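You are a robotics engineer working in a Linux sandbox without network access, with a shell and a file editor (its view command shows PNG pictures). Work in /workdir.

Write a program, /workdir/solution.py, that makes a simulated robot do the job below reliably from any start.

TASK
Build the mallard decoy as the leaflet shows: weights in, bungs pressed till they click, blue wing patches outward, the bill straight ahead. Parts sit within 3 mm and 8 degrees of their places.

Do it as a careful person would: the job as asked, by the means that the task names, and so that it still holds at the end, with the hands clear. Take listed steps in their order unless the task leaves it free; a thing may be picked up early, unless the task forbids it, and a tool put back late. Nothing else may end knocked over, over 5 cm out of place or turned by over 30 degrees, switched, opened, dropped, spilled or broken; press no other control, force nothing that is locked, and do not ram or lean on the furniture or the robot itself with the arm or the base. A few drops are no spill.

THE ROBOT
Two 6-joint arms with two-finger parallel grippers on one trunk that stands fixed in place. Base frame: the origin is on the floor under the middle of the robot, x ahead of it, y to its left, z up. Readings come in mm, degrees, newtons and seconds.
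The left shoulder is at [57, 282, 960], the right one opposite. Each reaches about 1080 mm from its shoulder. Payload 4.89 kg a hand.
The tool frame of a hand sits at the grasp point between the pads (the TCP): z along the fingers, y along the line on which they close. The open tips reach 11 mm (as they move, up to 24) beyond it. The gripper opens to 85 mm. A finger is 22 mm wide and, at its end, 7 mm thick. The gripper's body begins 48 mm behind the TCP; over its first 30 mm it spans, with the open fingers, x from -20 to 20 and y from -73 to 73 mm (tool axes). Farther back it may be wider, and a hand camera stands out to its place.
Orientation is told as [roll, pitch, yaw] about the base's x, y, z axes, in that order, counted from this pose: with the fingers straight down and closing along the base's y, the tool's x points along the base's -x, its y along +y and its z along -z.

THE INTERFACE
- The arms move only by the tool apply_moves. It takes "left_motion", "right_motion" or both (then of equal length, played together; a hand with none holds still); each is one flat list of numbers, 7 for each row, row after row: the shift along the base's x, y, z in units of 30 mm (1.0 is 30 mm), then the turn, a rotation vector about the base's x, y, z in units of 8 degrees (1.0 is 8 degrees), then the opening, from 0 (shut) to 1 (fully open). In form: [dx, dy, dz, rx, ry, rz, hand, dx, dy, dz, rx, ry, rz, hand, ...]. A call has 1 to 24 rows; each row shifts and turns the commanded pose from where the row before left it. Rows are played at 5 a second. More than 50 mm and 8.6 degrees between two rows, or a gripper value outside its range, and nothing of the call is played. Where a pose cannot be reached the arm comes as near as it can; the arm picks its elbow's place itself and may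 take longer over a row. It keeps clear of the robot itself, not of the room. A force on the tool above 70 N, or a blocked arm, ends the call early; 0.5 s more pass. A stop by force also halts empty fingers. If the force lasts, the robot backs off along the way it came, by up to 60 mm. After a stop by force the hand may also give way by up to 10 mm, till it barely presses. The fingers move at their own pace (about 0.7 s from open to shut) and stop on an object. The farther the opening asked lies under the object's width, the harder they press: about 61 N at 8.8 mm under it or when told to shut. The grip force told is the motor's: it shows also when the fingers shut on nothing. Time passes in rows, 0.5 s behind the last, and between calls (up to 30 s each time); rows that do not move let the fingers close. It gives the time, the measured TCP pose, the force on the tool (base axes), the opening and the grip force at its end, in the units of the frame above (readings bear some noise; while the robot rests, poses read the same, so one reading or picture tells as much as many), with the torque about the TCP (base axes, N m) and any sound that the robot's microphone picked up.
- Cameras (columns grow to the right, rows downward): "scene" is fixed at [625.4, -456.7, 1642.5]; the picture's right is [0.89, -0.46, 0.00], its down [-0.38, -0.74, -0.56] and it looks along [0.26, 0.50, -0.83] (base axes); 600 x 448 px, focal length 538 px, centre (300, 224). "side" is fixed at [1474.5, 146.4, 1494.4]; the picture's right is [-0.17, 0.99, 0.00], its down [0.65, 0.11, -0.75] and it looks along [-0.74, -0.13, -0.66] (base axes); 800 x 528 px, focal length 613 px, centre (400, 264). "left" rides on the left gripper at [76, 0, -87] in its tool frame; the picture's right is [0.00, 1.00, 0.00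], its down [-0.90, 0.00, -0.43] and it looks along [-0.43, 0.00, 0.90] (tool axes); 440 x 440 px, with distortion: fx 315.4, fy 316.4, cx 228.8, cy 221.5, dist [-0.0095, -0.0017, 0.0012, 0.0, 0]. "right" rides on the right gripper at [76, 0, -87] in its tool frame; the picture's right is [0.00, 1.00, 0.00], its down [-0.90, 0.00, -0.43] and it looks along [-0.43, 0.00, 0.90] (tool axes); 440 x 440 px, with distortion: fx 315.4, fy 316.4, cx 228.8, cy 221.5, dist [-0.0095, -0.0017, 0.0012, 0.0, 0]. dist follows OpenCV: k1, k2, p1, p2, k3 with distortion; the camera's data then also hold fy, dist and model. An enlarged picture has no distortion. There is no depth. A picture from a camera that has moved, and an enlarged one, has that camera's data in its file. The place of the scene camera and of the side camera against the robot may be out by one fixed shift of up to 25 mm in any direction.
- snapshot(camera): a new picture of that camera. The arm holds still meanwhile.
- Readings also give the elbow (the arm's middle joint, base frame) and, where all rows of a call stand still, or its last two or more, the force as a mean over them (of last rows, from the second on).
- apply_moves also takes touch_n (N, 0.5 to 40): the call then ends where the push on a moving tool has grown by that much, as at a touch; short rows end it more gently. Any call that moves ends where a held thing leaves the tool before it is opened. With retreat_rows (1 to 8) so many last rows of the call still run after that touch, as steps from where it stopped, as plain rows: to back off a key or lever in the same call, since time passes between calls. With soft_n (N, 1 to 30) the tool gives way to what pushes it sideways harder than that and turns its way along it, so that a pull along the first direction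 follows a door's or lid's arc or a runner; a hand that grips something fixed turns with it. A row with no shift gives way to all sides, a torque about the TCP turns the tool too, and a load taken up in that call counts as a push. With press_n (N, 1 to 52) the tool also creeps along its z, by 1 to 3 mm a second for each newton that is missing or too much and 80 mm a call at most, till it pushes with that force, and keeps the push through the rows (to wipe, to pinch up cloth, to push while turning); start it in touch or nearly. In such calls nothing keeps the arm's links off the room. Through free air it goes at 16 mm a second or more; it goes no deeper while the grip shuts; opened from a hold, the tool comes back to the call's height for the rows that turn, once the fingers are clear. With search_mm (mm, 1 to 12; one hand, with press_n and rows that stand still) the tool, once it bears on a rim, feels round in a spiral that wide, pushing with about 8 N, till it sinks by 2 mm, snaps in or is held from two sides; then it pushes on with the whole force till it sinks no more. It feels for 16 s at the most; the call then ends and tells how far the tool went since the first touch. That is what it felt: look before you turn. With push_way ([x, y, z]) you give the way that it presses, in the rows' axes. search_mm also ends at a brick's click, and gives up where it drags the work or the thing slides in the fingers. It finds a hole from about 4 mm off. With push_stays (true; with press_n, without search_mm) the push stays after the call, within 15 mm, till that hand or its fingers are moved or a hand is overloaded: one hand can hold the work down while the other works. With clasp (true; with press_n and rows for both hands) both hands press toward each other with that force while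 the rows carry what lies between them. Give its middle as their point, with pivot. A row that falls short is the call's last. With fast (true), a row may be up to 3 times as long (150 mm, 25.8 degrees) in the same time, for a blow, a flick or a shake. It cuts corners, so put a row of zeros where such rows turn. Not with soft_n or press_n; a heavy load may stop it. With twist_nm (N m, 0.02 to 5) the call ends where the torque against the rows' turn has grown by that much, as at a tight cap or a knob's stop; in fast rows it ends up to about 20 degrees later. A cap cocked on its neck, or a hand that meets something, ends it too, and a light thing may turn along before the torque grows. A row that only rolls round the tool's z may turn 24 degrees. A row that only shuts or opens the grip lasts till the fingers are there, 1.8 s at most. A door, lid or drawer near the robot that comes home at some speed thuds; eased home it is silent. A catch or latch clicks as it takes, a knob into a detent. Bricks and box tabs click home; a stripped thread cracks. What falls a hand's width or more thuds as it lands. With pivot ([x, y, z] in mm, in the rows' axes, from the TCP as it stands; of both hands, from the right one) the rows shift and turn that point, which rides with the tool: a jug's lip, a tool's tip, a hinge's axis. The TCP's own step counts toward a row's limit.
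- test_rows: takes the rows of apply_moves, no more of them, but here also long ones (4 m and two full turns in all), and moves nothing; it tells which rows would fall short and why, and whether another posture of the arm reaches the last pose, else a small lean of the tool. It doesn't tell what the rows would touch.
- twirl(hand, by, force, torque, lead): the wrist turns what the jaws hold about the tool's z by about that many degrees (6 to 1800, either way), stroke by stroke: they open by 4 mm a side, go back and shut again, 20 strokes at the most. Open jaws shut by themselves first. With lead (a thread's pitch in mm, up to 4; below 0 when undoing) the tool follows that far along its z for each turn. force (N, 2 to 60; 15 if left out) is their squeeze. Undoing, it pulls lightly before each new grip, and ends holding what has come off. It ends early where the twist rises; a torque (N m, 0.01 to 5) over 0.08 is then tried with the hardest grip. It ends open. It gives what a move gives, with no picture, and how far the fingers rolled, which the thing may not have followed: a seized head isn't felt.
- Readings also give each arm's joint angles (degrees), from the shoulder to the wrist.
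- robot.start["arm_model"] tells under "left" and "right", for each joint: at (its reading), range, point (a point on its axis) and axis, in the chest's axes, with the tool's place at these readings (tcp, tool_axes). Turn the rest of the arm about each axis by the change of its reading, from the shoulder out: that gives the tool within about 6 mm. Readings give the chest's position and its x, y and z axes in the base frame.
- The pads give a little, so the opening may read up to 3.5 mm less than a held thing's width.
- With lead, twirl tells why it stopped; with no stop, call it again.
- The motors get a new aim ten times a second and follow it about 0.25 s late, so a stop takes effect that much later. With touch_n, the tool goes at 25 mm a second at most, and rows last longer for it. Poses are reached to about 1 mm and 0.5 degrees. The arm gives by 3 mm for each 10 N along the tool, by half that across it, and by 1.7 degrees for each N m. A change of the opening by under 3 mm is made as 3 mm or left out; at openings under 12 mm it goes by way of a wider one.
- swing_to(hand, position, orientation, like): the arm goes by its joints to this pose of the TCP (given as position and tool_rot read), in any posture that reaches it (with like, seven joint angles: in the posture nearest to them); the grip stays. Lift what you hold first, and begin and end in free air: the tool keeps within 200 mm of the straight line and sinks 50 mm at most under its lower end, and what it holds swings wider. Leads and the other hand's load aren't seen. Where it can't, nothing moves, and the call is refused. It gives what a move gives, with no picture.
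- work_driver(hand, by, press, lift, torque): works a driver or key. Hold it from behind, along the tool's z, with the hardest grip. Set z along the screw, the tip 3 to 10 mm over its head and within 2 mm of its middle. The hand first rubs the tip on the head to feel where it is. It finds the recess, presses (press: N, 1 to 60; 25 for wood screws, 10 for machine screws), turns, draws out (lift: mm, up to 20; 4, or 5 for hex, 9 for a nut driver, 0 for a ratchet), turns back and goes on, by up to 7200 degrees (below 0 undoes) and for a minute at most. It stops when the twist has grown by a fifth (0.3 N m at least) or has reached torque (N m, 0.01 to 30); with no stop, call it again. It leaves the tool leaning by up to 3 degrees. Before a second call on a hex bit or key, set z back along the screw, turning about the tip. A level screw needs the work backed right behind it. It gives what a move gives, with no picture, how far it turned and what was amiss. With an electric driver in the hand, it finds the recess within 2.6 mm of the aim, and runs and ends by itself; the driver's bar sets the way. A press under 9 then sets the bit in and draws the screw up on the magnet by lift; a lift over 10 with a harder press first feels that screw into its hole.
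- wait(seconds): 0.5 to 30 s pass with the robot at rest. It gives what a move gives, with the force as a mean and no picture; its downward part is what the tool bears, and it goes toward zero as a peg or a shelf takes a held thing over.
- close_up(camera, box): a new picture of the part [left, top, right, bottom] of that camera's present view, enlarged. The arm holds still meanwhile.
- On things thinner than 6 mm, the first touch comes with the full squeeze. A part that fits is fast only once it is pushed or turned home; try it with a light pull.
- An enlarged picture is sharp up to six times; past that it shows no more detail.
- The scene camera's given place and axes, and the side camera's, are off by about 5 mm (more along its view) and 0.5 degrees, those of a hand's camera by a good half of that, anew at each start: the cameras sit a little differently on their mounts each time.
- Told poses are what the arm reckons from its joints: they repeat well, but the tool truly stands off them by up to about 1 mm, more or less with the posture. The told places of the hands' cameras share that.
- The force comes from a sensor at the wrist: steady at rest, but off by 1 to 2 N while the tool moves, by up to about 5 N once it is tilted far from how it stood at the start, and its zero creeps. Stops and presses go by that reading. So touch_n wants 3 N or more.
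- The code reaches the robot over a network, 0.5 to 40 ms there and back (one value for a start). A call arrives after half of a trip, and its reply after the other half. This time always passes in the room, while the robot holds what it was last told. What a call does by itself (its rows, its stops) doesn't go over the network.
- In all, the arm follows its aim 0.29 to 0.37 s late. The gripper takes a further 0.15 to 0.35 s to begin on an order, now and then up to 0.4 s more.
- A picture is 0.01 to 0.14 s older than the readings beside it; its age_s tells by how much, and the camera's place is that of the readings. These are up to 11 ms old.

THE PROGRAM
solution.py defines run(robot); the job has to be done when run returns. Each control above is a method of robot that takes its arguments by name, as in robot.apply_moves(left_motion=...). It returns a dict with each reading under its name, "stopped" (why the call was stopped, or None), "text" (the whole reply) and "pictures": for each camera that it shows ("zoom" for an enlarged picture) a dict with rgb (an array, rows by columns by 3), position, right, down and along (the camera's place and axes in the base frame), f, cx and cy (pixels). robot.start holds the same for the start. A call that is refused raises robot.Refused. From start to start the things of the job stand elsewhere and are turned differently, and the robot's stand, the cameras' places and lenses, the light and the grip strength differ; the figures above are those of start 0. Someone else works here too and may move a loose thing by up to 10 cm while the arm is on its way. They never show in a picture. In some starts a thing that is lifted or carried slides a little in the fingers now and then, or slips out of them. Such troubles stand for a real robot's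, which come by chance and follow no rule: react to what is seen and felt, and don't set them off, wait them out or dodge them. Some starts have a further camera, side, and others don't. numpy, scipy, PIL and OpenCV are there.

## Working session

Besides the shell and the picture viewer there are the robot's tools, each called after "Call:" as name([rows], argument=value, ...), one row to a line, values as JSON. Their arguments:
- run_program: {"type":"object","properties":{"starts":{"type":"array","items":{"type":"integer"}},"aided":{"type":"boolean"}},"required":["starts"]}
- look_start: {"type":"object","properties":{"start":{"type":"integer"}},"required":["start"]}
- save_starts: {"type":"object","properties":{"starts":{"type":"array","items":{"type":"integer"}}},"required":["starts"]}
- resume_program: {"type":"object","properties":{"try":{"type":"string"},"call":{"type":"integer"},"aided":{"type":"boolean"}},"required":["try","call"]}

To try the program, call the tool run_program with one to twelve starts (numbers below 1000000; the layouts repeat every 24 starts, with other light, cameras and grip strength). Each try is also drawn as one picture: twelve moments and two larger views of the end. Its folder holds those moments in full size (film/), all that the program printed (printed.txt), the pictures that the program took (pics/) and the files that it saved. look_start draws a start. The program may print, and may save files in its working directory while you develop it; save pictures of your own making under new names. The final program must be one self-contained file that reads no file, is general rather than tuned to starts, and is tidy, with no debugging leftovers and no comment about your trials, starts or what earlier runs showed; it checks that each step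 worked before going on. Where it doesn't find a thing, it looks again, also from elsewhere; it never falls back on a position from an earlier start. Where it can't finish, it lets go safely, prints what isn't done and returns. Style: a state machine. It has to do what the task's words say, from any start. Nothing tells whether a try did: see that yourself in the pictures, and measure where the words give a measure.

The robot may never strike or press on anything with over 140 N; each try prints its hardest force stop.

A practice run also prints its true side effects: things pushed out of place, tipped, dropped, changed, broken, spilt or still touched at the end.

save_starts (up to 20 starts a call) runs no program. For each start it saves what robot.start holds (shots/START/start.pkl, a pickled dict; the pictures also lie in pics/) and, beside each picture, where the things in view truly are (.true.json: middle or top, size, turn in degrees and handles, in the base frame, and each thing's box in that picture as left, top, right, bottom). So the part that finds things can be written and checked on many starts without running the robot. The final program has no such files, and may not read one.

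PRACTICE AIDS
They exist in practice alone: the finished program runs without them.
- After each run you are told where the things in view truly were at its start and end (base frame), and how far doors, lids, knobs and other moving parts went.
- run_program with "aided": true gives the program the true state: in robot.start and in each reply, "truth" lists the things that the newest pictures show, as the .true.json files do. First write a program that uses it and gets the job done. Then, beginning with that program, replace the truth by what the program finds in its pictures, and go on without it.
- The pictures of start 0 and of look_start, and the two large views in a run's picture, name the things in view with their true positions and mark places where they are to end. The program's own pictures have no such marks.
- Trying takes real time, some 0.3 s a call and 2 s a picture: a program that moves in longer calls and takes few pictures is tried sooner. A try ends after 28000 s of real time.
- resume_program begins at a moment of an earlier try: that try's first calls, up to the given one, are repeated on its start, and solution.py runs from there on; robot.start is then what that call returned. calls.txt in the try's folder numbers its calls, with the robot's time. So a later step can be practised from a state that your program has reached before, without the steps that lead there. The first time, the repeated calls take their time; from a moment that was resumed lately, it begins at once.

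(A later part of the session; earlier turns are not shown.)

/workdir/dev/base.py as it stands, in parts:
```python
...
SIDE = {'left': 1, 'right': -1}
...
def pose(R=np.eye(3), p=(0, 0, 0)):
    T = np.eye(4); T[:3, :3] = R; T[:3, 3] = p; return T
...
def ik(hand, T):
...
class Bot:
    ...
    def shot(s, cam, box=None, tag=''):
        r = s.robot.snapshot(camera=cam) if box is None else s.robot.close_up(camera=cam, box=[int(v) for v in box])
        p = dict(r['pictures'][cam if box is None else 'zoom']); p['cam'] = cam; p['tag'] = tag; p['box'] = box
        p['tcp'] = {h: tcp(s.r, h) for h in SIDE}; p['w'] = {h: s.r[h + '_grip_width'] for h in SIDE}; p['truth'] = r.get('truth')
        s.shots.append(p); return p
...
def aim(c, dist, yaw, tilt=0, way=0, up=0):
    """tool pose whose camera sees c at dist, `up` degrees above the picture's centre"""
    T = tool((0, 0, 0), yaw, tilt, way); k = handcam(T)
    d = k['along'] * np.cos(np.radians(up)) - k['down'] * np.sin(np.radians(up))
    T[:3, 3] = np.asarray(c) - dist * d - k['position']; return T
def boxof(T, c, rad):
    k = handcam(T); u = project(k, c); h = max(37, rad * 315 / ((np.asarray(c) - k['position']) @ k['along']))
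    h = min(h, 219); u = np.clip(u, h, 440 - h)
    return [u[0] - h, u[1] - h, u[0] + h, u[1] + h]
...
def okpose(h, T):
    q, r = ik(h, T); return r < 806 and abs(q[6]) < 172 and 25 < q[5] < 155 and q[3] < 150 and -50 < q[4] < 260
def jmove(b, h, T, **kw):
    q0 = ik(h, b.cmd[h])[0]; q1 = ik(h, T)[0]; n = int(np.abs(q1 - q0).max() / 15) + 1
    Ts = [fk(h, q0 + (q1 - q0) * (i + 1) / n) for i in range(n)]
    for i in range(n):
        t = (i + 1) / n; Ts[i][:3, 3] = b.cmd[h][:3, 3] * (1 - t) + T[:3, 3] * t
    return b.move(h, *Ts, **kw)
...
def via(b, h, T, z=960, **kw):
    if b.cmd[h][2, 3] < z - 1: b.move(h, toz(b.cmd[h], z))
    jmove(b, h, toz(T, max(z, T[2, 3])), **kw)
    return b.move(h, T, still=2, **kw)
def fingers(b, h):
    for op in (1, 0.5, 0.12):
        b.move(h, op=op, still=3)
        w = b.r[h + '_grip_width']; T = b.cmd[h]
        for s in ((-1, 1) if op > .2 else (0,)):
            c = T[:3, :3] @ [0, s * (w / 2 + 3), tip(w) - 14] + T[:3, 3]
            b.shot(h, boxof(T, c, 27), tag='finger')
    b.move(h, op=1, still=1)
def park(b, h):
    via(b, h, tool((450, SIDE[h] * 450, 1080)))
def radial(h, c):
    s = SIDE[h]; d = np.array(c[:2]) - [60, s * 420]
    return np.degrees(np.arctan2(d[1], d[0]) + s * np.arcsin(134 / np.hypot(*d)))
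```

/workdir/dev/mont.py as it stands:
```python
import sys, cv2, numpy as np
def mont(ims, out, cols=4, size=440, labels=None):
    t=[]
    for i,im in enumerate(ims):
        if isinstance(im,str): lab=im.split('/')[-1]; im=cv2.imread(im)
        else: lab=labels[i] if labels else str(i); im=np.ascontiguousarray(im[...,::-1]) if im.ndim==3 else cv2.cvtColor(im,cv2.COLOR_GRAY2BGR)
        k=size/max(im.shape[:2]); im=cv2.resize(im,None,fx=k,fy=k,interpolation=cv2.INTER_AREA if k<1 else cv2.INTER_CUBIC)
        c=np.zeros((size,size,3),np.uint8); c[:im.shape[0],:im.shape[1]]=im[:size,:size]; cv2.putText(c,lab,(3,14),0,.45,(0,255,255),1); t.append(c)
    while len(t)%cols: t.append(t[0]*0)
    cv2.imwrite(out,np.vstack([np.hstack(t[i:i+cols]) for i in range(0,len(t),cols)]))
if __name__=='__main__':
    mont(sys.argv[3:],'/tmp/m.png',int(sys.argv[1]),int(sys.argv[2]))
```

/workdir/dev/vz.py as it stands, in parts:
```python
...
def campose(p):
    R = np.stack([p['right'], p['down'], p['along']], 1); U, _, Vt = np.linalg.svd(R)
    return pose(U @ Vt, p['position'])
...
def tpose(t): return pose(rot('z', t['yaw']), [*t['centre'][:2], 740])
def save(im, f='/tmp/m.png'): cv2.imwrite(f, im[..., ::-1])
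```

View /tmp/m.png

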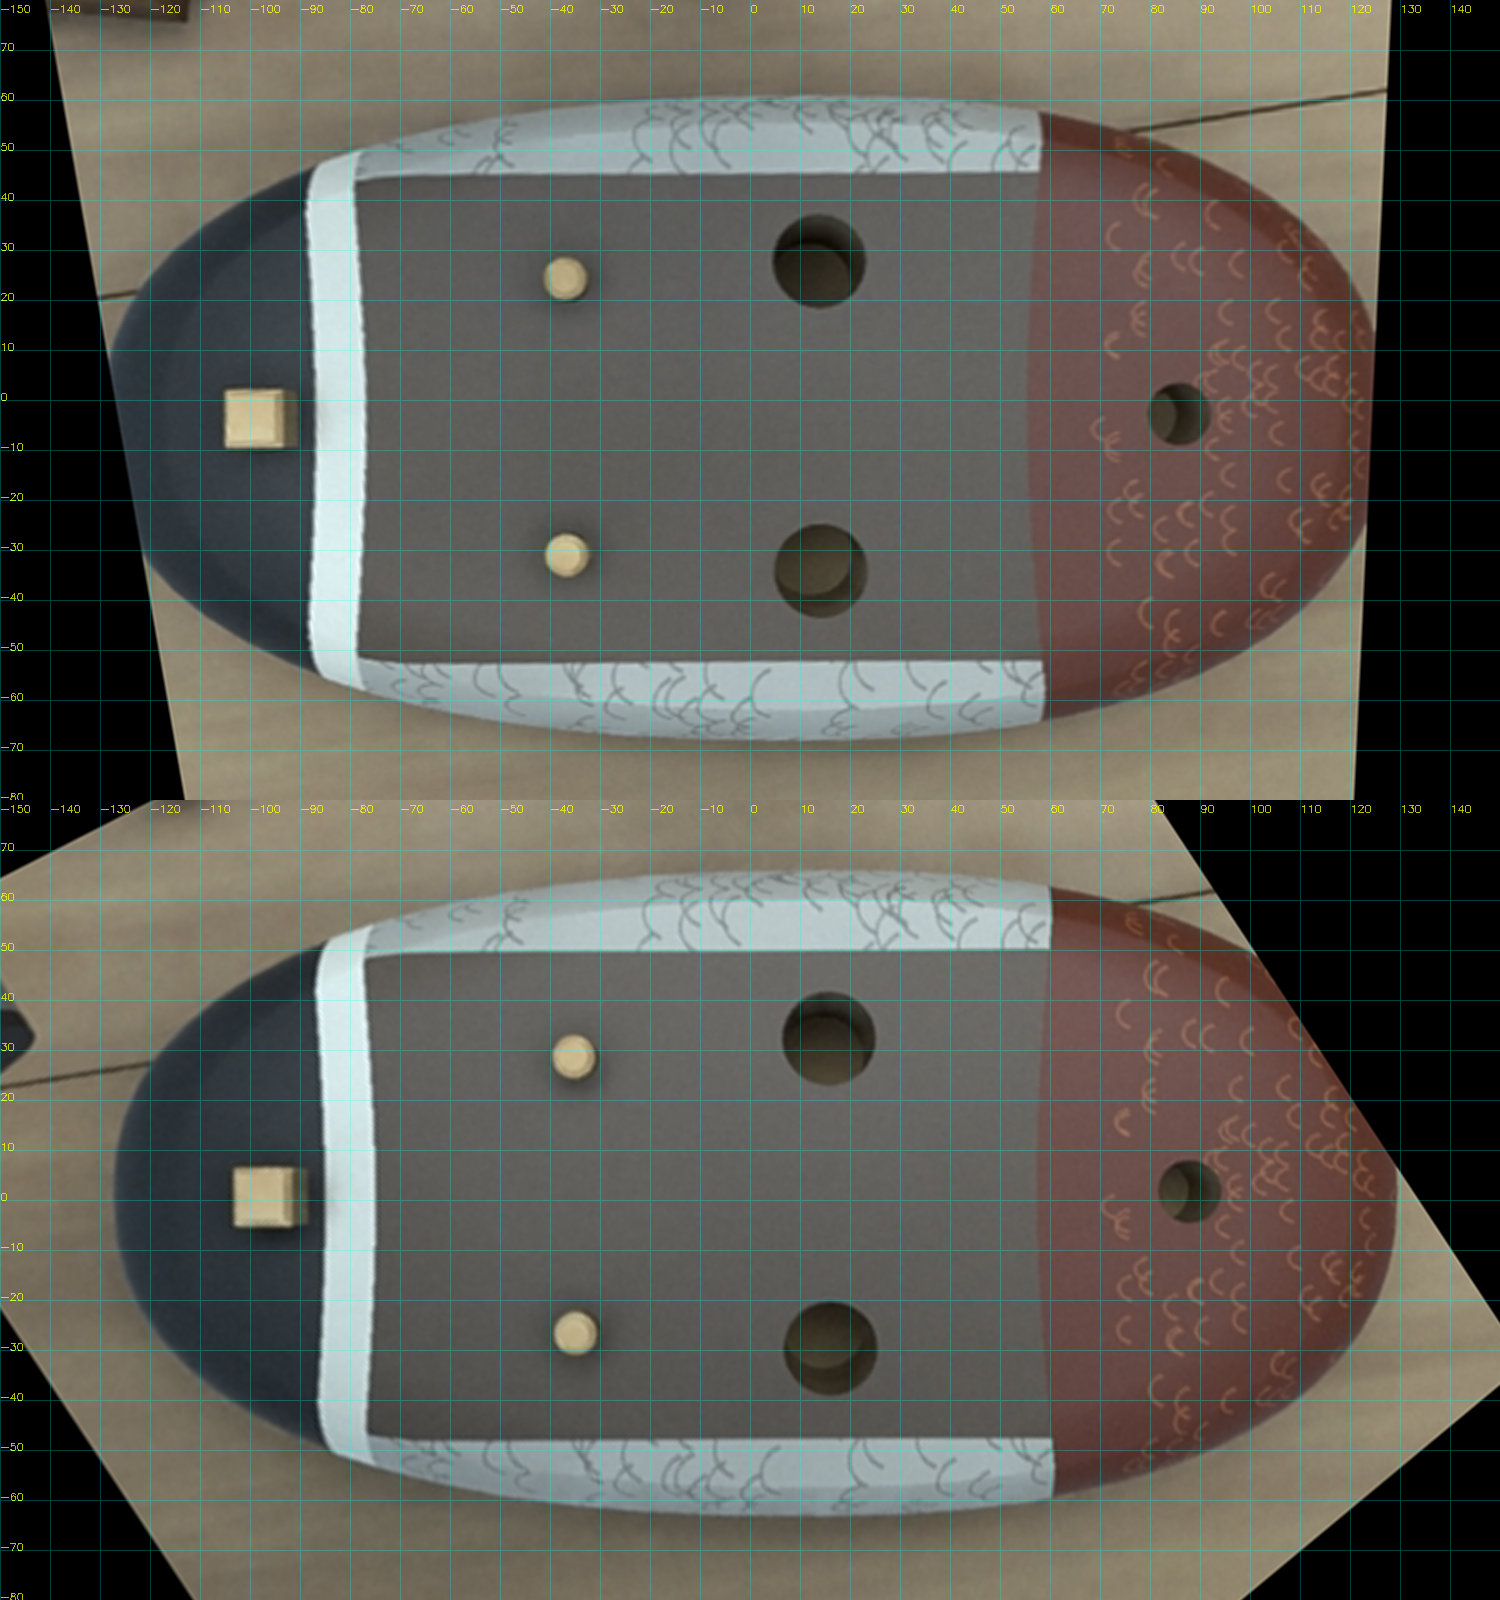

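```bash
cd /workdir/dev; cat > fitlib.py <<'EOF'
from vz import *
from scipy.spatial import ConvexHull
from scipy.interpolate import CubicSpline
from scipy.linalg import solve
def apply(T, X): return X @ T[:3, :3].T + T[:3, 3]
def twist(v): return pose(Rot.from_rotvec(v[3:6], degrees=True).as_matrix(), v[:3])
def loft(rows, upright=False, e=1.0, fine=1, n=48, floor=0):
    rows = np.asarray(rows, float)
    if fine > 1: rows = CubicSpline(np.arange(len(rows)), rows)(np.arange((len(rows) - 1) * fine + 1) / fine)
    t = np.arange(n) * 2 * np.pi / n
    c, s = (np.sign(v) * np.abs(v) ** e for v in (np.cos(t), np.sin(t)))
    V = rows[:, None, :3] + np.zeros((n, 1)); V[..., 1] += rows[:, 3:4] * c; V[..., 0 if upright else 2] += rows[:, 4:5] * s
    if floor is not None: V[..., 2] = np.maximum(V[..., 2], floor)
    return V
def lathe(prof, x=0, y=0, n=48): return loft([(x, y, z, r, r) for r, z in prof], True, n=n, floor=None)
def circle(r, z, x=0, y=0):
    t = np.linspace(0, 2 * np.pi, 49); return np.stack([x + r * np.cos(t), y + r * np.sin(t), z + 0 * t], 1)
def planes(V):
    V = V.reshape(-1, 3); eq = ConvexHull(V, qhull_options='QJ').equations
    return eq[np.unique(np.round(eq[:, :3] * 12), axis=0, return_index=True)[1]]
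def blocked(eq, C, X, eps=0.25):
    a = eq[:, :3] @ C + eq[:, 3] + eps; b = (X - C) @ eq[:, :3].T
    with np.errstate(divide='ignore', invalid='ignore'): t = -a / b
    return np.where(b < 0, t, 0).max(1) < np.minimum(np.where(b > 0, t, 1).min(1), 1)
def allv(m): return np.concatenate([s.reshape(-1, 3) for s in m['solids']] + list(m.get('curves', [])))
def samples(m, C, spacing, eqs):
    V = allv(m); segs = []; o = 0; piece = []
    for k, s in enumerate(m['solids']):
        n = s.shape[1]; d = s.reshape(-1, 3) - C; z = d.mean(0); z /= np.linalg.norm(z)
        x = np.cross(z, [0.31, 0.42, 0.17]); x /= np.linalg.norm(x); y = np.cross(z, x)
        u = np.stack([d @ x, d @ y], 1) / (d @ z)[:, None] * 1000
        i = cv2.convexHull(u.astype(np.float32), returnPoints=False)[:, 0]; j = np.roll(i, -1)
        ok = np.abs(i // n - j // n) <= m.get('skip', 3)
        if k not in m.get('mute', ()): segs.append(np.stack([i, j], 1)[ok] + o); piece.append(k)
        o += len(d)
    for k, c in enumerate(m.get('curves', [])):
        i = np.arange(len(c) - 1) + o; segs.append(np.stack([i, i + 1], 1)); o += len(c); piece.append(100 + k)
    I = []; Tt = []; Pc = []
    for sg, k in zip(segs, piece):
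        a, b = V[sg[:, 0]], V[sg[:, 1]]; r = a - C; r /= np.linalg.norm(r, axis=1)[:, None]
        L = np.linalg.norm(np.cross(b - a, r), axis=1) + 1e-9; cs = np.r_[0, np.cumsum(L)]
        s = np.arange(spacing / 2, cs[-1], spacing); q = np.searchsorted(cs, s) - 1
        I.append(sg[q]); Tt.append((s - cs[q]) / L[q]); Pc.append(np.full(len(s), k))
    I = np.concatenate(I); t = np.concatenate(Tt)[:, None]; Pc = np.concatenate(Pc)
    X = V[I[:, 0]] * (1 - t) + V[I[:, 1]] * t; keep = np.ones(len(X), bool)
    for k, eq in enumerate(eqs):
        keep &= ~(blocked(eq, C, X, m.get('eps', .25)) & (Pc != k))
    for k, l in m.get('merge', ()):
        keep &= ~(blocked(eqs[l], C, C + (X - C) * 2, -0.8) & (Pc == k))
    return I[keep], t[keep], Pc[keep]
def proj(p, Tc, X):
    d = (X - Tc[:3, 3]) @ Tc[:3, :3]; return d[:, :2] / d[:, 2:] * p['f'] + [p['cx'] - .5, p['cy'] - .5]
def profile(img, u, n, R, step=0.5):
    s = np.arange(-R - 1, R + 1 + 1e-6, step); tg = n[:, ::-1] * [1, -1]
    P = u[:, None, None] + s[None, :, None, None] * n[:, None, None] + np.array([-2, -1, 0, 1, 2])[None, None, :, None] * tg[:, None, None]
    P = P.reshape(len(u), -1, 2).astype(np.float32)
    v = cv2.remap(img, P[..., 0], P[..., 1], cv2.INTER_CUBIC, borderMode=cv2.BORDER_REPLICATE).reshape(len(u), len(s), 5, 3).mean(2)
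    k = int(round(1 / step)); g = np.linalg.norm(v[:, 2 * k:] - v[:, :-2 * k], axis=2)
    return s[k:-k], g, v[:, k:-k]
def findedge(img, u, n, sig):
    s, g, v = profile(img, u, n, int(2.5 * sig) + 2)
    pk = (g[:, 1:-1] >= g[:, :-2]) & (g[:, 1:-1] > g[:, 2:])
    sharp = g - cv2.blur(g, (13, 1)) * .7
    sc = np.sqrt(np.maximum(sharp[:, 1:-1], 0)) * np.exp(-.5 * (s[1:-1] / sig) ** 2) * pk
    j = sc.argmax(1) + 1; i = np.arange(len(u)); a, b, c = g[i, j - 1], g[i, j], g[i, j + 1]
    d = s[j] + .5 * .5 * (a - c) / np.minimum(a - 2 * b + c, -1e-6)
    w = np.clip(sharp[i, j] / 12, 0, 1) ** 2 * pk[i, j - 1]
    return np.clip(d, -99, 99), w
def bundle(S, shape, p0, psig, poses, mounts, sigs=(4, 3, 2, 1.5, 1, .7, .5, .4), spacing=1.5, vsig=(.4, .04), msig=(3, .3), possig=(1, 1, .3, .05, .05, 1), occ=None, smooth=None, verbose=True, pinit=None):
    """S: shots with keys 'Ttool','mount'(key),'pose'(key)"""
    p0 = np.array(p0, float); psig = np.array(psig, float) + 1e-6; p = p0.copy() if pinit is None else np.array(pinit, float)
    pk = list(poses); mk = list(mounts); npar = len(p)
    x = np.zeros(6 * (len(pk) + len(mk) + len(S)))
    sg = np.r_[np.tile(possig, len(pk)), np.tile(np.repeat(msig, 3), len(mk)), np.tile(np.repeat(vsig, 3), len(S))] + 1e-6
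    def cam(s, i, x):
        a = 6 * pk.index(s['pose']); b = 6 * (len(pk) + mk.index(s['mount'])); c = 6 * (len(pk) + len(mk) + i)
        To = poses[s['pose']] @ twist(x[a:a + 6])
        if s.get('held'): return np.linalg.inv(To) @ mounts[s['mount']] @ twist(x[b:b + 6]), np.r_[a:a + 6, b:b + 6]
        return np.linalg.inv(To) @ s['Ttool'] @ twist(x[c:c + 6]) @ mounts[s['mount']] @ twist(x[b:b + 6]), np.r_[a:a + 6, b:b + 6, c:c + 6]
    for sig in sigs:
        kinds = {s.get('kind') for s in S}; M = {}
        for kd in kinds:
            m = shape(p, kd); V = allv(m)
            M[kd] = m, V, [planes(s) for s in m['solids']], np.stack([(allv(shape(p + .01 * np.eye(npar)[k] * min(1, psig[k] * 10), kd)) - V) / (.01 * min(1, psig[k] * 10)) for k in range(npar)], -1) if npar else np.zeros(V.shape + (0,))
        rowsJ = []; rs = []; ws = []; dbg = []
        for i, s in enumerate(S):
            m, V, eqs, dV = M[s.get('kind')]
            Tc, ix = cam(s, i, x); I, t, Pc = samples(m, Tc[:3, 3], spacing, eqs)
            X = V[I[:, 0]] * (1 - t) + V[I[:, 1]] * t; u = proj(s, Tc, X); H, W = s['rgb'].shape[:2]
            ok = (u > 4).all(1) & (u[:, 0] < W - 5) & (u[:, 1] < H - 5)
            if occ: ok &= ~occ(s, Tc, X)
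            I, t, X, u, Pc = I[ok], t[ok], X[ok], u[ok], Pc[ok]
            if len(u) == 0: dbg.append((u, u, u[:, 0], u[:, 0], Pc)); continue
            tg = proj(s, Tc, V[I[:, 1]]) - proj(s, Tc, V[I[:, 0]]); tg /= np.linalg.norm(tg, axis=1)[:, None] + 1e-12; n = tg[:, ::-1] * [1, -1]
            mm = np.linalg.norm(X.mean(0) - Tc[:3, 3]) / s['f']
            d, w = findedge(s['rgb'].astype(np.float32), u, n, max(sig / mm, 1))
            J = np.zeros((len(u), npar + len(x)))
            G = np.stack([((proj(s, Tc, X + .01 * e) - u) * n).sum(1) / .01 for e in np.eye(3)], 1)
            J[:, :npar] = np.einsum('ni,nik->nk', G, dV[I[:, 0]] * (1 - t[..., None]) + dV[I[:, 1]] * t[..., None])
            for k in ix:
                y = x.copy(); y[k] += .001; J[:, npar + k] = ((proj(s, cam(s, i, y)[0], X) - u) * n).sum(1) / .001
            rowsJ.append(J * mm); rs.append(d * mm); ws.append(w); dbg.append((u, n, d, w, Pc))
        J = np.concatenate(rowsJ); r = np.concatenate(rs); w = np.concatenate(ws); dx = np.zeros(J.shape[1])
        pr = 1 / np.r_[psig, sg] ** 2; cur = np.r_[p - p0, x]
        for it in range(8):
            e = r - J @ dx; c = max(sig * .25, .12); ww = w / (1 + (e / c) ** 2) ** 2 / (c * 2.5) ** 2
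            A = J.T @ (J * ww[:, None]) + np.diag(pr); bb = J.T @ (ww * r) - pr * cur
            if smooth is not None: A[:npar, :npar] += smooth.T @ smooth; bb[:npar] -= smooth.T @ smooth @ p
            dx = np.linalg.solve(A, bb)
        p = p + dx[:npar]; x = x + dx[npar:]
        e = r - J @ dx
        if verbose: print(f'sig {sig} n {len(r)} med {np.median(np.abs(e[w > .5])):.3f} inl {np.mean((np.abs(e) < .25) & (w > .2)):.2f}')
    x6 = x.reshape(-1, 6)
    return dict(p=p, poses={k: poses[k] @ twist(x6[i]) for i, k in enumerate(pk)}, dpose=x6[:len(pk)], mounts={k: mounts[k] @ twist(x6[len(pk) + i]) for i, k in enumerate(mk)}, dmount=x6[len(pk):len(pk) + len(mk)], dview=x6[len(pk) + len(mk):], dbg=dbg, psd=np.sqrt(np.diag(np.linalg.inv(A)))[:npar], cams=[cam(s, i, x)[0] for i, s in enumerate(S)])
def show(S, res, idx, out='/tmp/m.png', cols=3, size=640):
    ims = []
    for i in idx:
        k = 2; im = cv2.resize(S[i]['rgb'], None, fx=k, fy=k, interpolation=cv2.INTER_CUBIC); u, n, d, w, _ = res['dbg'][i]
        for a, b, c, e in zip(u, n, d, w):
            cv2.circle(im, tuple((((a + .5) * k - .5) * 16).astype(int).tolist()), 20, (0, 255, 0) if abs(c) < .7 and e > .2 else (255, 0, 0), -1, cv2.LINE_AA, 4)
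        ims.append(im)
    mont(ims, out, cols, size, [str(i) for i in idx])
TOLD = {'left': pose(np.array([[0.0004, -0.9027, -0.4303], [1.0, 0.0004, 0.0002], [0.0, -0.4303, 0.9027]]), [76.16, .16, -87.61]),
        'right': pose(np.array([[0.0005, -0.9027, -0.4302], [1.0, 0.0004, 0.0003], [-0.0001, -0.4302, 0.9027]]), [77.13, .08, -86.17])}
for T in TOLD.values(): T[:3, :3] = Rot.from_matrix(T[:3, :3]).as_matrix()
def prep(s, run):
    h = s['cam']; A = campose(s) @ np.linalg.inv(TOLD[h]); B = s['tcp'][h]
    s['Ttool'] = pose(Rot.from_matrix([A[:3, :3], B[:3, :3]]).mean().as_matrix(), (A[:3, 3] + B[:3, 3]) / 2); s['mount'] = (run, h); return s
EOF
cat > e4.py <<'EOF'
def run(robot):
    b = Bot(robot)
    def body():
        r = robot.snapshot(camera='scene'); return [t for t in r['truth'] if t['name'] == 'decoy body'][0]
    for h in SIDE:
        park(b, 'left' if h == 'right' else 'right')
        for y in (370, 90):
            c = np.array([860, SIDE[h] * y, 740]); w0 = radial(h, c)
            T = aim(c, 450, w0 + SIDE[h] * 165, 25.5, w0 + SIDE[h] * 165 - 180); print(ik(h, T), T[:3, 3])
            via(b, h, T)
            b.shot(h, tag='survey'); b.shot(h, [0, 0, 440, 440], tag='survey1')
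            for u in (0, 200):
                for v in (0, 200): b.shot(h, [u, v, u + 240, v + 240], tag='tile')
            if y == 370: fingers(b, h)
        t = body(); c = np.array(t['centre']) + [0, 0, 25]; w0 = radial(h, c); views = []
        for yaw in (165, 110, 55, 0, -55, -110, -165):
            for tilt, way, upa, dist in [(25, w0, 8, 230), (8, w0, 10, 200), (40, w0, 8, 210)][:3 if abs(yaw) > 100 else 2]:
                T = aim(c, dist, w0 + SIDE[h] * yaw, tilt, way, upa)
                if okpose(h, T) and T[2, 3] > 860: views.append(T)
        for T in views:
            jmove(b, h, T, still=3)
            b.shot(h, boxof(T, c, 110), tag='decoy body'); b.shots[-1]['true'] = [t for t in b.shots[-1]['truth'] if t['name'] == 'decoy body'][0]
        print(len(views))
    b.save('e4.pkl')
EOF
cat base.py e4.py > ../solution.py
```

```text
(no output)
```

Call:
run_program(starts=[0,2,3,12], aided=true)

```text
start 0: the program ran to its end; ended at 113 s after 117 calls; force stops 0; side effects: none; picture: runs/007_start0/film.png
truly, at the start (base frame, mm): decoy body middle [875.0, 189.0, 775.0], turned 91.0 degrees; ballast weight middle [677.0, 354.0, 755.0], turned -16.0 degrees; left wing middle [698.0, -175.0, 754.0], turned 131.0 degrees; ballast weight middle [703.0, -5.0, 755.0], turned -172.0 degrees; right wing middle [865.0, -175.0, 754.0], turned -73.0 degrees; decoy tail middle [845.0, 388.0, 756.0], turned -117.0 degrees; neck dowel middle [716.0, -67.0, 771.0], turned -89.0 degrees; neck ring middle [757.0, 139.0, 744.0], turned -79.0 degrees; decoy head middle [1043.0, -207.0, 772.0], turned -60.0 degrees; wooden bung middle [897.0, -31.0, 749.0], turned 9.0 degrees; wooden bung middle [655.0, 145.0, 749.0], turned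 -42.0 degrees; dowel block middle [716.0, -67.0, 750.0], turned -89.0 degrees
truly, at the end (base frame, mm): decoy body middle [875.0, 189.0, 775.0], turned 91.0 degrees; ballast weight middle [677.0, 354.0, 755.0], turned -16.0 degrees; left wing middle [698.0, -175.0, 754.0], turned 131.0 degrees; ballast weight middle [703.0, -5.0, 755.0], turned -172.0 degrees; right wing middle [865.0, -175.0, 754.0], turned -73.0 degrees; decoy tail middle [845.0, 388.0, 756.0], turned -117.0 degrees; neck dowel middle [716.0, -67.0, 771.0], turned -89.0 degrees; neck ring middle [757.0, 139.0, 744.0], turned -79.0 degrees; decoy head middle [1043.0, -207.0, 772.0], turned -60.0 degrees; wooden bung middle [897.0, -31.0, 749.0], turned 9.0 degrees; wooden bung middle [655.0, 145.0, 749.0], turned -42.0 degrees; dowel block middle [716.0, -67.0, 750.0], turned -89.0 degrees; decoy leaflet middle [1181.0, 123.0, 873.0], turned -80.0 degrees
(array([ -9.11,  25.09,   0.  ,  78.07, 127.55,  82.33, 163.59]), np.float64(634.9555034870127)) [ 828.88  374.9  1078.54]
(array([ 10.72,  34.24,   0.  ,  63.93, 122.6 ,  82.44, 163.85]), np.float64(693.3494545288715)) [ 832.32  105.03 1078.54]
18
(array([ -9.11,  25.09,   0.  ,  78.07, 127.55,  82.33, 163.59]), np.float64(634.9555034870127)) [ 828.88 -374.9  1078.54]
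(array([ 10.72,  34.24,   0.  ,  63.93, 122.6 ,  82.44, 163.85]), np.float64(693.3494545288715)) [ 832.32 -105.03 1078.54]
11

start 2: the program ran to its end; ended at 126 s after 121 calls; force stops 0; side effects: none; picture: runs/007_start2/film.png
truly, at the start (base frame, mm): decoy body middle [867.0, 105.0, 775.0], turned -81.0 degrees; ballast weight middle [672.0, 100.0, 755.0], turned -47.0 degrees; left wing middle [790.0, -268.0, 754.0], turned 149.0 degrees; ballast weight middle [693.0, 259.0, 755.0], turned 5.0 degrees; right wing middle [907.0, -145.0, 754.0], turned 10.0 degrees; decoy tail middle [795.0, 383.0, 756.0], turned -109.0 degrees; neck dowel middle [680.0, 3.0, 771.0], turned -74.0 degrees; neck ring middle [1022.0, 228.0, 744.0], turned -177.0 degrees; decoy head middle [1087.0, -187.0, 772.0], turned 19.0 degrees; wooden bung middle [752.0, 306.0, 749.0], turned -32.0 degrees; wooden bung middle [917.0, 359.0, 749.0], turned 84.0 degrees; dowel block middle [680.0, 3.0, 750.0], turned -74.0 degrees
truly, at the end (base frame, mm): decoy body middle [867.0, 105.0, 775.0], turned -81.0 degrees; ballast weight middle [672.0, 100.0, 755.0], turned -47.0 degrees; left wing middle [790.0, -268.0, 754.0], turned 149.0 degrees; ballast weight middle [693.0, 259.0, 755.0], turned 5.0 degrees; right wing middle [907.0, -145.0, 754.0], turned 10.0 degrees; decoy tail middle [795.0, 383.0, 756.0], turned -109.0 degrees; neck dowel middle [680.0, 3.0, 771.0], turned -74.0 degrees; neck ring middle [1022.0, 228.0, 744.0], turned -177.0 degrees; decoy head middle [1087.0, -187.0, 772.0], turned 19.0 degrees; wooden bung middle [752.0, 306.0, 749.0], turned -32.0 degrees; wooden bung middle [917.0, 359.0, 749.0], turned 84.0 degrees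; dowel block middle [680.0, 3.0, 750.0], turned -74.0 degrees; decoy leaflet middle [1187.0, 172.0, 873.0], turned -96.0 degrees
(array([ -9.11,  25.09,   0.  ,  78.07, 127.55,  82.33, 163.59]), np.float64(634.9555034870127)) [ 828.88  374.9  1078.54]
(array([ 10.72,  34.24,   0.  ,  63.93, 122.6 ,  82.44, 163.85]), np.float64(693.3494545288715)) [ 832.32  105.03 1078.54]
18
(array([ -9.11,  25.09,   0.  ,  78.07, 127.55,  82.33, 163.59]), np.float64(634.9555034870127)) [ 828.88 -374.9  1078.54]
(array([ 10.72,  34.24,   0.  ,  63.93, 122.6 ,  82.44, 163.85]), np.float64(693.3494545288715)) [ 832.32 -105.03 1078.54]
13

start 3: the program ran to its end; ended at 133 s after 131 calls; force stops 0; side effects: none; picture: runs/007_start3/film.png
truly, at the start (base frame, mm): decoy body middle [870.0, -17.0, 775.0], turned -90.0 degrees; ballast weight middle [736.0, 48.0, 755.0], turned -118.0 degrees; left wing middle [851.0, -433.0, 754.0], turned -92.0 degrees; ballast weight middle [651.0, 221.0, 755.0], turned -143.0 degrees; right wing middle [813.0, -249.0, 754.0], turned 78.0 degrees; decoy tail middle [901.0, 205.0, 756.0], turned 12.0 degrees; neck dowel middle [709.0, -224.0, 771.0], turned -64.0 degrees; neck ring middle [752.0, 359.0, 744.0], turned 134.0 degrees; decoy head middle [991.0, 26.0, 772.0], turned -84.0 degrees; wooden bung middle [750.0, -137.0, 749.0], turned 124.0 degrees; wooden bung middle [788.0, 223.0, 749.0], turned 111.0 degrees; dowel block middle [709.0, -224.0, 750.0], turned -64.0 degrees
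truly, at the end (base frame, mm): decoy body middle [870.0, -17.0, 775.0], turned -90.0 degrees; ballast weight middle [736.0, 48.0, 755.0], turned -118.0 degrees; left wing middle [851.0, -433.0, 754.0], turned -92.0 degrees; ballast weight middle [651.0, 221.0, 755.0], turned -143.0 degrees; right wing middle [813.0, -249.0, 754.0], turned 78.0 degrees; decoy tail middle [901.0, 205.0, 756.0], turned 12.0 degrees; neck dowel middle [709.0, -224.0, 771.0], turned -64.0 degrees; neck ring middle [752.0, 359.0, 744.0], turned 134.0 degrees; decoy head middle [991.0, 26.0, 772.0], turned -84.0 degrees; wooden bung middle [750.0, -137.0, 749.0], turned 124.0 degrees; wooden bung middle [788.0, 223.0, 749.0], turned 111.0 degrees; dowel block middle [709.0, -224.0, 750.0], turned -64.0 degrees; decoy leaflet middle [1171.0, 76.0, 873.0], turned -82.0 degrees
(array([ -9.11,  25.09,   0.  ,  78.07, 127.55,  82.33, 163.59]), np.float64(634.9555034870127)) [ 828.88  374.9  1078.54]
(array([ 10.72,  34.24,   0.  ,  63.93, 122.6 ,  82.44, 163.85]), np.float64(693.3494545288715)) [ 832.32  105.03 1078.54]
18
(array([ -9.11,  25.09,   0.  ,  78.07, 127.55,  82.33, 163.59]), np.float64(634.9555034870127)) [ 828.88 -374.9  1078.54]
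(array([ 10.72,  34.24,   0.  ,  63.93, 122.6 ,  82.44, 163.85]), np.float64(693.3494545288715)) [ 832.32 -105.03 1078.54]
18

start 12: the program ran to its end; ended at 118 s after 117 calls; force stops 0; side effects: none; picture: runs/007_start12/film.png
truly, at the start (base frame, mm): decoy body middle [915.0, 104.0, 775.0], turned -114.0 degrees; ballast weight middle [647.0, 108.0, 755.0], turned 0.0 degrees; left wing middle [675.0, -298.0, 754.0], turned 129.0 degrees; ballast weight middle [709.0, 256.0, 755.0], turned 48.0 degrees; right wing middle [832.0, -298.0, 754.0], turned 86.0 degrees; decoy tail middle [716.0, 102.0, 756.0], turned -152.0 degrees; neck dowel middle [686.0, -31.0, 771.0], turned -87.0 degrees; neck ring middle [917.0, 368.0, 744.0], turned -6.0 degrees; decoy head middle [989.0, -152.0, 772.0], turned -3.0 degrees; wooden bung middle [796.0, 335.0, 749.0], turned 93.0 degrees; wooden bung middle [669.0, 318.0, 749.0], turned -56.0 degrees; dowel block middle [686.0, -31.0, 750.0], turned -87.0 degrees
truly, at the end (base frame, mm): decoy body middle [915.0, 104.0, 775.0], turned -114.0 degrees; ballast weight middle [647.0, 108.0, 755.0], turned 0.0 degrees; left wing middle [675.0, -298.0, 754.0], turned 129.0 degrees; ballast weight middle [709.0, 256.0, 755.0], turned 48.0 degrees; right wing middle [832.0, -298.0, 754.0], turned 86.0 degrees; decoy tail middle [716.0, 102.0, 756.0], turned -152.0 degrees; neck dowel middle [686.0, -31.0, 771.0], turned -87.0 degrees; neck ring middle [917.0, 368.0, 744.0], turned -6.0 degrees; decoy head middle [989.0, -152.0, 772.0], turned -3.0 degrees; wooden bung middle [796.0, 335.0, 749.0], turned 93.0 degrees; wooden bung middle [669.0, 318.0, 749.0], turned -56.0 degrees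; dowel block middle [686.0, -31.0, 750.0], turned -87.0 degrees; decoy leaflet middle [1178.0, 29.0, 873.0], turned -95.0 degrees
(array([ -9.11,  25.09,   0.  ,  78.07, 127.55,  82.33, 163.59]), np.float64(634.9555034870127)) [ 828.88  374.9  1078.54]
(array([ 10.72,  34.24,   0.  ,  63.93, 122.6 ,  82.44, 163.85]), np.float64(693.3494545288715)) [ 832.32  105.03 1078.54]
18
(array([ -9.11,  25.09,   0.  ,  78.07, 127.55,  82.33, 163.59]), np.float64(634.9555034870127)) [ 828.88 -374.9  1078.54]
(array([ 10.72,  34.24,   0.  ,  63.93, 122.6 ,  82.44, 163.85]), np.float64(693.3494545288715)) [ 832.32 -105.03 1078.54]
11
```

```bash
cd /workdir/dev; cat > fbody.py <<'EOF'
from fitlib import *
S=[];poses={};mounts={}
for run in ['007_start0','007_start2','007_start3','007_start12']:
    for s in pickle.load(open(f'../runs/{run}/e4.pkl','rb')):
        if s['tag']=='decoy body':
            prep(s,run); s['pose']=run; poses[run]=tpose(s['true']); mounts[s['mount']]=TOLD[s['cam']]; S.append(s)
for s in pickle.load(open('../runs/006_start9/e3.pkl','rb'))[5:15]:
    prep(s,'9'); s['pose']='9'; poses['9']=tpose(s['true']); mounts[s['mount']]=TOLD[s['cam']]; S.append(s)
names='bx by br px py pr ph pc dx dr tx tw th tc deck ly w0 w0b w1 w1b r0 r0b hx'.split()
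p0=[15,31,9.4,-35,27,4,8,1,88,6.3,-94,5.8,11,1,60,49, -85.5,-1.5,-75.5,-1.5,57,2.3,0]
sg=[1]*23; sg[14]=0
HULL=[(0,0,0,58,120),(0,0,8,65,131),(0,0,18,69,138),(0,0,30,70,139.5),(0,0,42,68,136),(0,0,53,64,128),(0,0,60,58.5,118)]
def shape(p,kind=None):
    d=dict(zip(names,p)); g=lambda s:[d[k] for k in s.split()]; z=d['deck']
    H=np.array(HULL,float); H[:,3:]=p[23:37].reshape(7,2); H[:,0]=d['hx']
    V=loft(H,True,p[37],3,72); V[...,1]*=1+p[38]*V[...,0]/140
    sol=[V]; cur=[circle(d['dr'],z,d['dx'])]
    for s in (1,-1):
        sol.append(lathe([(d['pr'],z),(d['pr'],z+d['ph']-d['pc']),(d['pr']-d['pc'],z+d['ph'])],d['px'],s*d['py']))
        cur+= [circle(d['br'],z,d['bx'],s*d['by']), np.array([(-40,s*d['ly'],z),(50,s*d['ly'],z)])]
    sq=np.array([(1,1,0),(-1,1,0),(-1,-1,0),(1,-1,0)])
    sol.append(np.array([sq*w+[d['tx'],0,h] for w,h in [(d['tw'],z),(d['tw'],z+d['th']-d['tc']),(d['tw']-d['tc'],z+d['th'])]]))
    for k,ym in (('w0',33),('w1',38),('r0',46)):
        y=np.linspace(-ym,ym,13); cur.append(np.stack([d[k]+d[k+'b']*(y/49)**2,y,0*y+z],1))
    return dict(solids=sol,curves=cur,skip=9)
p0=p0+list(np.array(HULL)[:,3:].ravel())+[.92,0]; sg=sg+[3]*14+[.1,.05]
sm=np.zeros((8,39))
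for i in range(4):
    for k in range(2): sm[i*2+k,23+k+2*i:23+k+2*i+8:2]=np.array([1,-3,3,-1])*.5
def occ(s,Tc,X):
    u=proj(s,Tc,X); a=(u-[s['cx'],s['cy']])/s['f']
    return (a[:,1]>.09)&(np.abs(a[:,0])>.3)
if __name__=='__main__':
    r=bundle(S,shape,p0,sg,poses,mounts,spacing=3,possig=(2,2,1,.01,.01,1),occ=occ,smooth=sm,sigs=(5,4,3,2,1,.7,.5,.4))
    print({k:(round(float(v),2),round(float(e),2)) for k,v,e in zip(names,r['p'],r['psd'])}); print(r['p'][23:37].reshape(7,2).T,r['p'][37:]*100)
    print(r['dpose']); print(list(mounts)); print(r['dmount']); print(r['dview'].std(0)); print(r['dview'][:29])
    pickle.dump(r,open('body.res','wb')); show(S,r,[0,5,12,33,70,125])
EOF
time python3 fbody.py
```

```text
sig 5 n 49956 med 0.156 inl 0.66
sig 4 n 49050 med 0.112 inl 0.83
sig 3 n 49359 med 0.104 inl 0.85
sig 2 n 49377 med 0.098 inl 0.87
sig 1 n 49393 med 0.091 inl 0.88
sig 0.7 n 49387 med 0.088 inl 0.87
sig 0.5 n 49382 med 0.083 inl 0.86
sig 0.4 n 49379 med 0.082 inl 0.85
{'bx': (15.32, 0.33), 'by': (30.95, 0.06), 'br': (9.29, 0.02), 'px': (-34.57, 0.33), 'py': (26.93, 0.05), 'pr': (3.94, 0.01), 'ph': (7.84, 0.35), 'pc': (0.83, 0.36), 'dx': (87.17, 0.38), 'dr': (6.2, 0.02), 'tx': (-94.41, 0.36), 'tw': (5.53, 0.02), 'th': (10.34, 0.38), 'tc': (1.15, 0.38), 'deck': (60.0, 0.0), 'ly': (48.69, 0.09), 'w0': (-85.51, 0.36), 'w0b': (-2.65, 0.05), 'w1': (-75.43, 0.35), 'w1b': (-2.81, 0.03), 'r0': (56.69, 0.36), 'r0b': (2.84, 0.03), 'hx': (0.55, 0.33)}
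[[ 59.48  64.59  68.47  69.64  68.71  64.62  58.68]
 [118.52 130.3  137.53 139.87 137.14 128.5  118.35]] [85.01  4.41]
[[ 0.71 -0.87  0.74  0.   -0.    0.07]
 [-0.06  0.24  0.96  0.    0.   -0.32]
 [-0.31 -0.68  0.46  0.01  0.   -0.06]
 [ 0.34  0.3   1.57  0.   -0.   -0.13]
 [-1.49 -0.52  0.23  0.    0.    0.05]]
[('007_start0', 'left'), ('007_start0', 'right'), ('007_start2', 'left'), ('007_start2', 'right'), ('007_start3', 'left'), ('007_start3', 'right'), ('007_start12', 'left'), ('007_start12', 'right'), ('9', 'right')]
[[-2.2   2.01  2.92 -0.34  0.06 -0.27]
 [ 1.44 -0.73 -2.57  0.15  0.2  -0.2 ]
 [-2.82  0.97 -0.03  0.04 -0.04  0.27]
 [ 1.27 -0.87  2.78 -0.28  0.18 -0.21]
 [-3.4  -1.   -0.25  0.01 -0.21  0.07]
 [ 0.6   0.83 -3.07  0.03  0.06  0.16]
 [-0.28 -2.26 -3.7  -0.1  -0.03  0.35]
 [-1.    3.11 -3.34 -0.03  0.17  0.17]
 [ 0.32  2.17  0.65 -0.09 -0.1   0.22]]
[0.23 0.25 0.1  0.01 0.01 0.01]
[[-0.12 -0.02  0.08  0.   -0.01 -0.  ]
 [ 0.03  0.08 -0.11 -0.01  0.    0.02]
 [-0.2   0.09 -0.17  0.    0.   -0.01]
 [ 0.05  0.18 -0.04  0.   -0.   -0.02]
 [ 0.05  0.16 -0.09 -0.01  0.01  0.  ]
 [ 0.04  0.37  0.02 -0.   -0.   -0.01]
 [ 0.27  0.15 -0.01  0.    0.    0.  ]
 [ 0.07  0.23 -0.09 -0.   -0.01  0.01]
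 [ 0.21 -0.26  0.29  0.01  0.01  0.  ]
 [ 0.05  0.04  0.12 -0.   -0.01 -0.01]
 [ 0.04 -0.39  0.12  0.   -0.   -0.  ]
 [ 0.07  0.04 -0.03 -0.01 -0.    0.  ]
 [-0.18 -0.13  0.14 -0.01  0.   -0.01]
 [ 0.04 -0.02 -0.1   0.   -0.    0.01]
 [-0.01 -0.21  0.05 -0.    0.    0.01]
 [-0.13 -0.1  -0.15  0.01 -0.    0.01]
 [-0.02 -0.1   0.02 -0.01  0.    0.02]
 [-0.33 -0.14 -0.01  0.   -0.   -0.02]
 [ 0.17  0.14 -0.07 -0.    0.01  0.01]
 [ 0.07  0.02 -0.05  0.    0.   -0.01]
 [ 0.13  0.3   0.2  -0.01 -0.   -0.01]
 [ 0.01  0.26 -0.03 -0.01 -0.    0.  ]
 [-0.33  0.23  0.01  0.   -0.01  0.01]
 [-0.43 -0.26  0.02  0.01  0.    0.01]
 [-0.09 -0.48  0.18  0.01  0.01 -0.01]
 [ 0.04 -0.22 -0.05 -0.   -0.   -0.  ]
 [ 0.05 -0.1  -0.21  0.   -0.   -0.  ]
 [ 0.31 -0.01 -0.04  0.    0.01  0.02]
 [ 0.1   0.15 -0.01 -0.   -0.   -0.02]]
real	1m18.296s
user	2m21.558s
sys	0m4.769s
```

View /tmp/m.png

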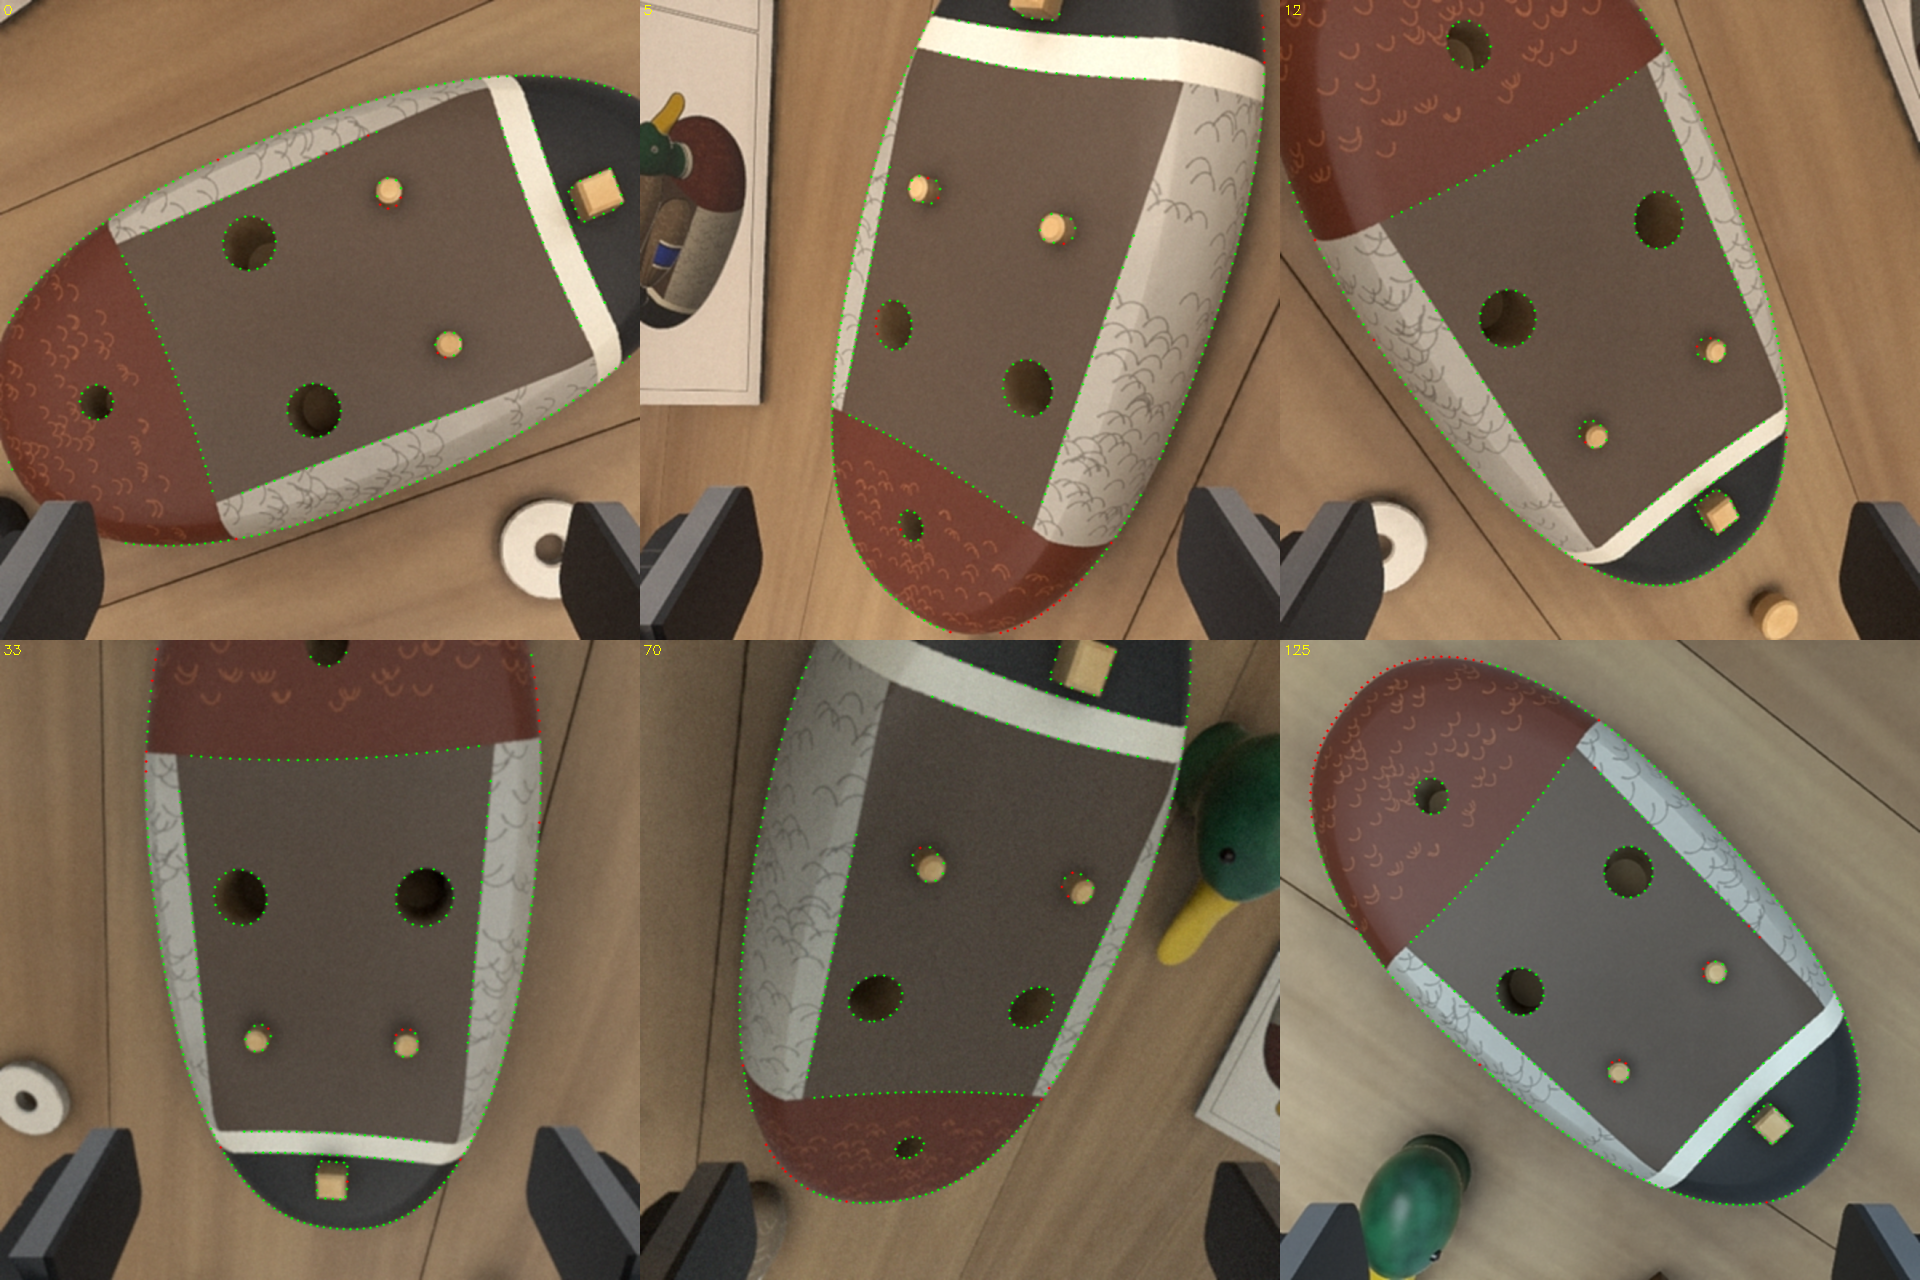

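```bash
cd /workdir/dev; python3 - <<'EOF'
from fitlib import *
S=pickle.load(open('../runs/007_start0/e4.pkl','rb'))
F=[s for s in S if s['tag']=='finger']
mont([(255*(F[i]['rgb']/255.)**.6).astype(np.uint8) for i in (0,3,4)]+[F[i]['rgb'] for i in (5,8,9)],'/tmp/m.png',3,660)
T=[s for s in S if s['tag'] in('survey','survey1','tile')]
mont([s['rgb'] for s in T],'/tmp/m2.png',6,320)
print([(s['f'],s['cx'],s['cy'],s.get('dist'),s.get('fy')) for s in T[:6]]); print([s['w'] for s in F])
EOF
```

```text
[(315.4, 228.8, 221.5, array([-0.01, -0.  ,  0.  ,  0.  ,  0.  ]), 316.4), (311.6, 228.7, 222.2, None, None), (571.6, 419.5, 406.3, None, None), (572.8, 419.5, 40.3, None, None), (571.4, 52.5, 406.0, None, None), (573.8, 52.4, 40.2, None, None)]
[{'left': 85.1, 'right': 85.1}, {'left': 85.1, 'right': 85.1}, {'left': 42.4, 'right': 85.1}, {'left': 42.4, 'right': 85.1}, {'left': 10.4, 'right': 85.1}, {'left': 85.1, 'right': 85.1}, {'left': 85.1, 'right': 85.1}, {'left': 85.1, 'right': 43.2}, {'left': 85.1, 'right': 43.2}, {'left': 85.1, 'right': 9.9}]
```

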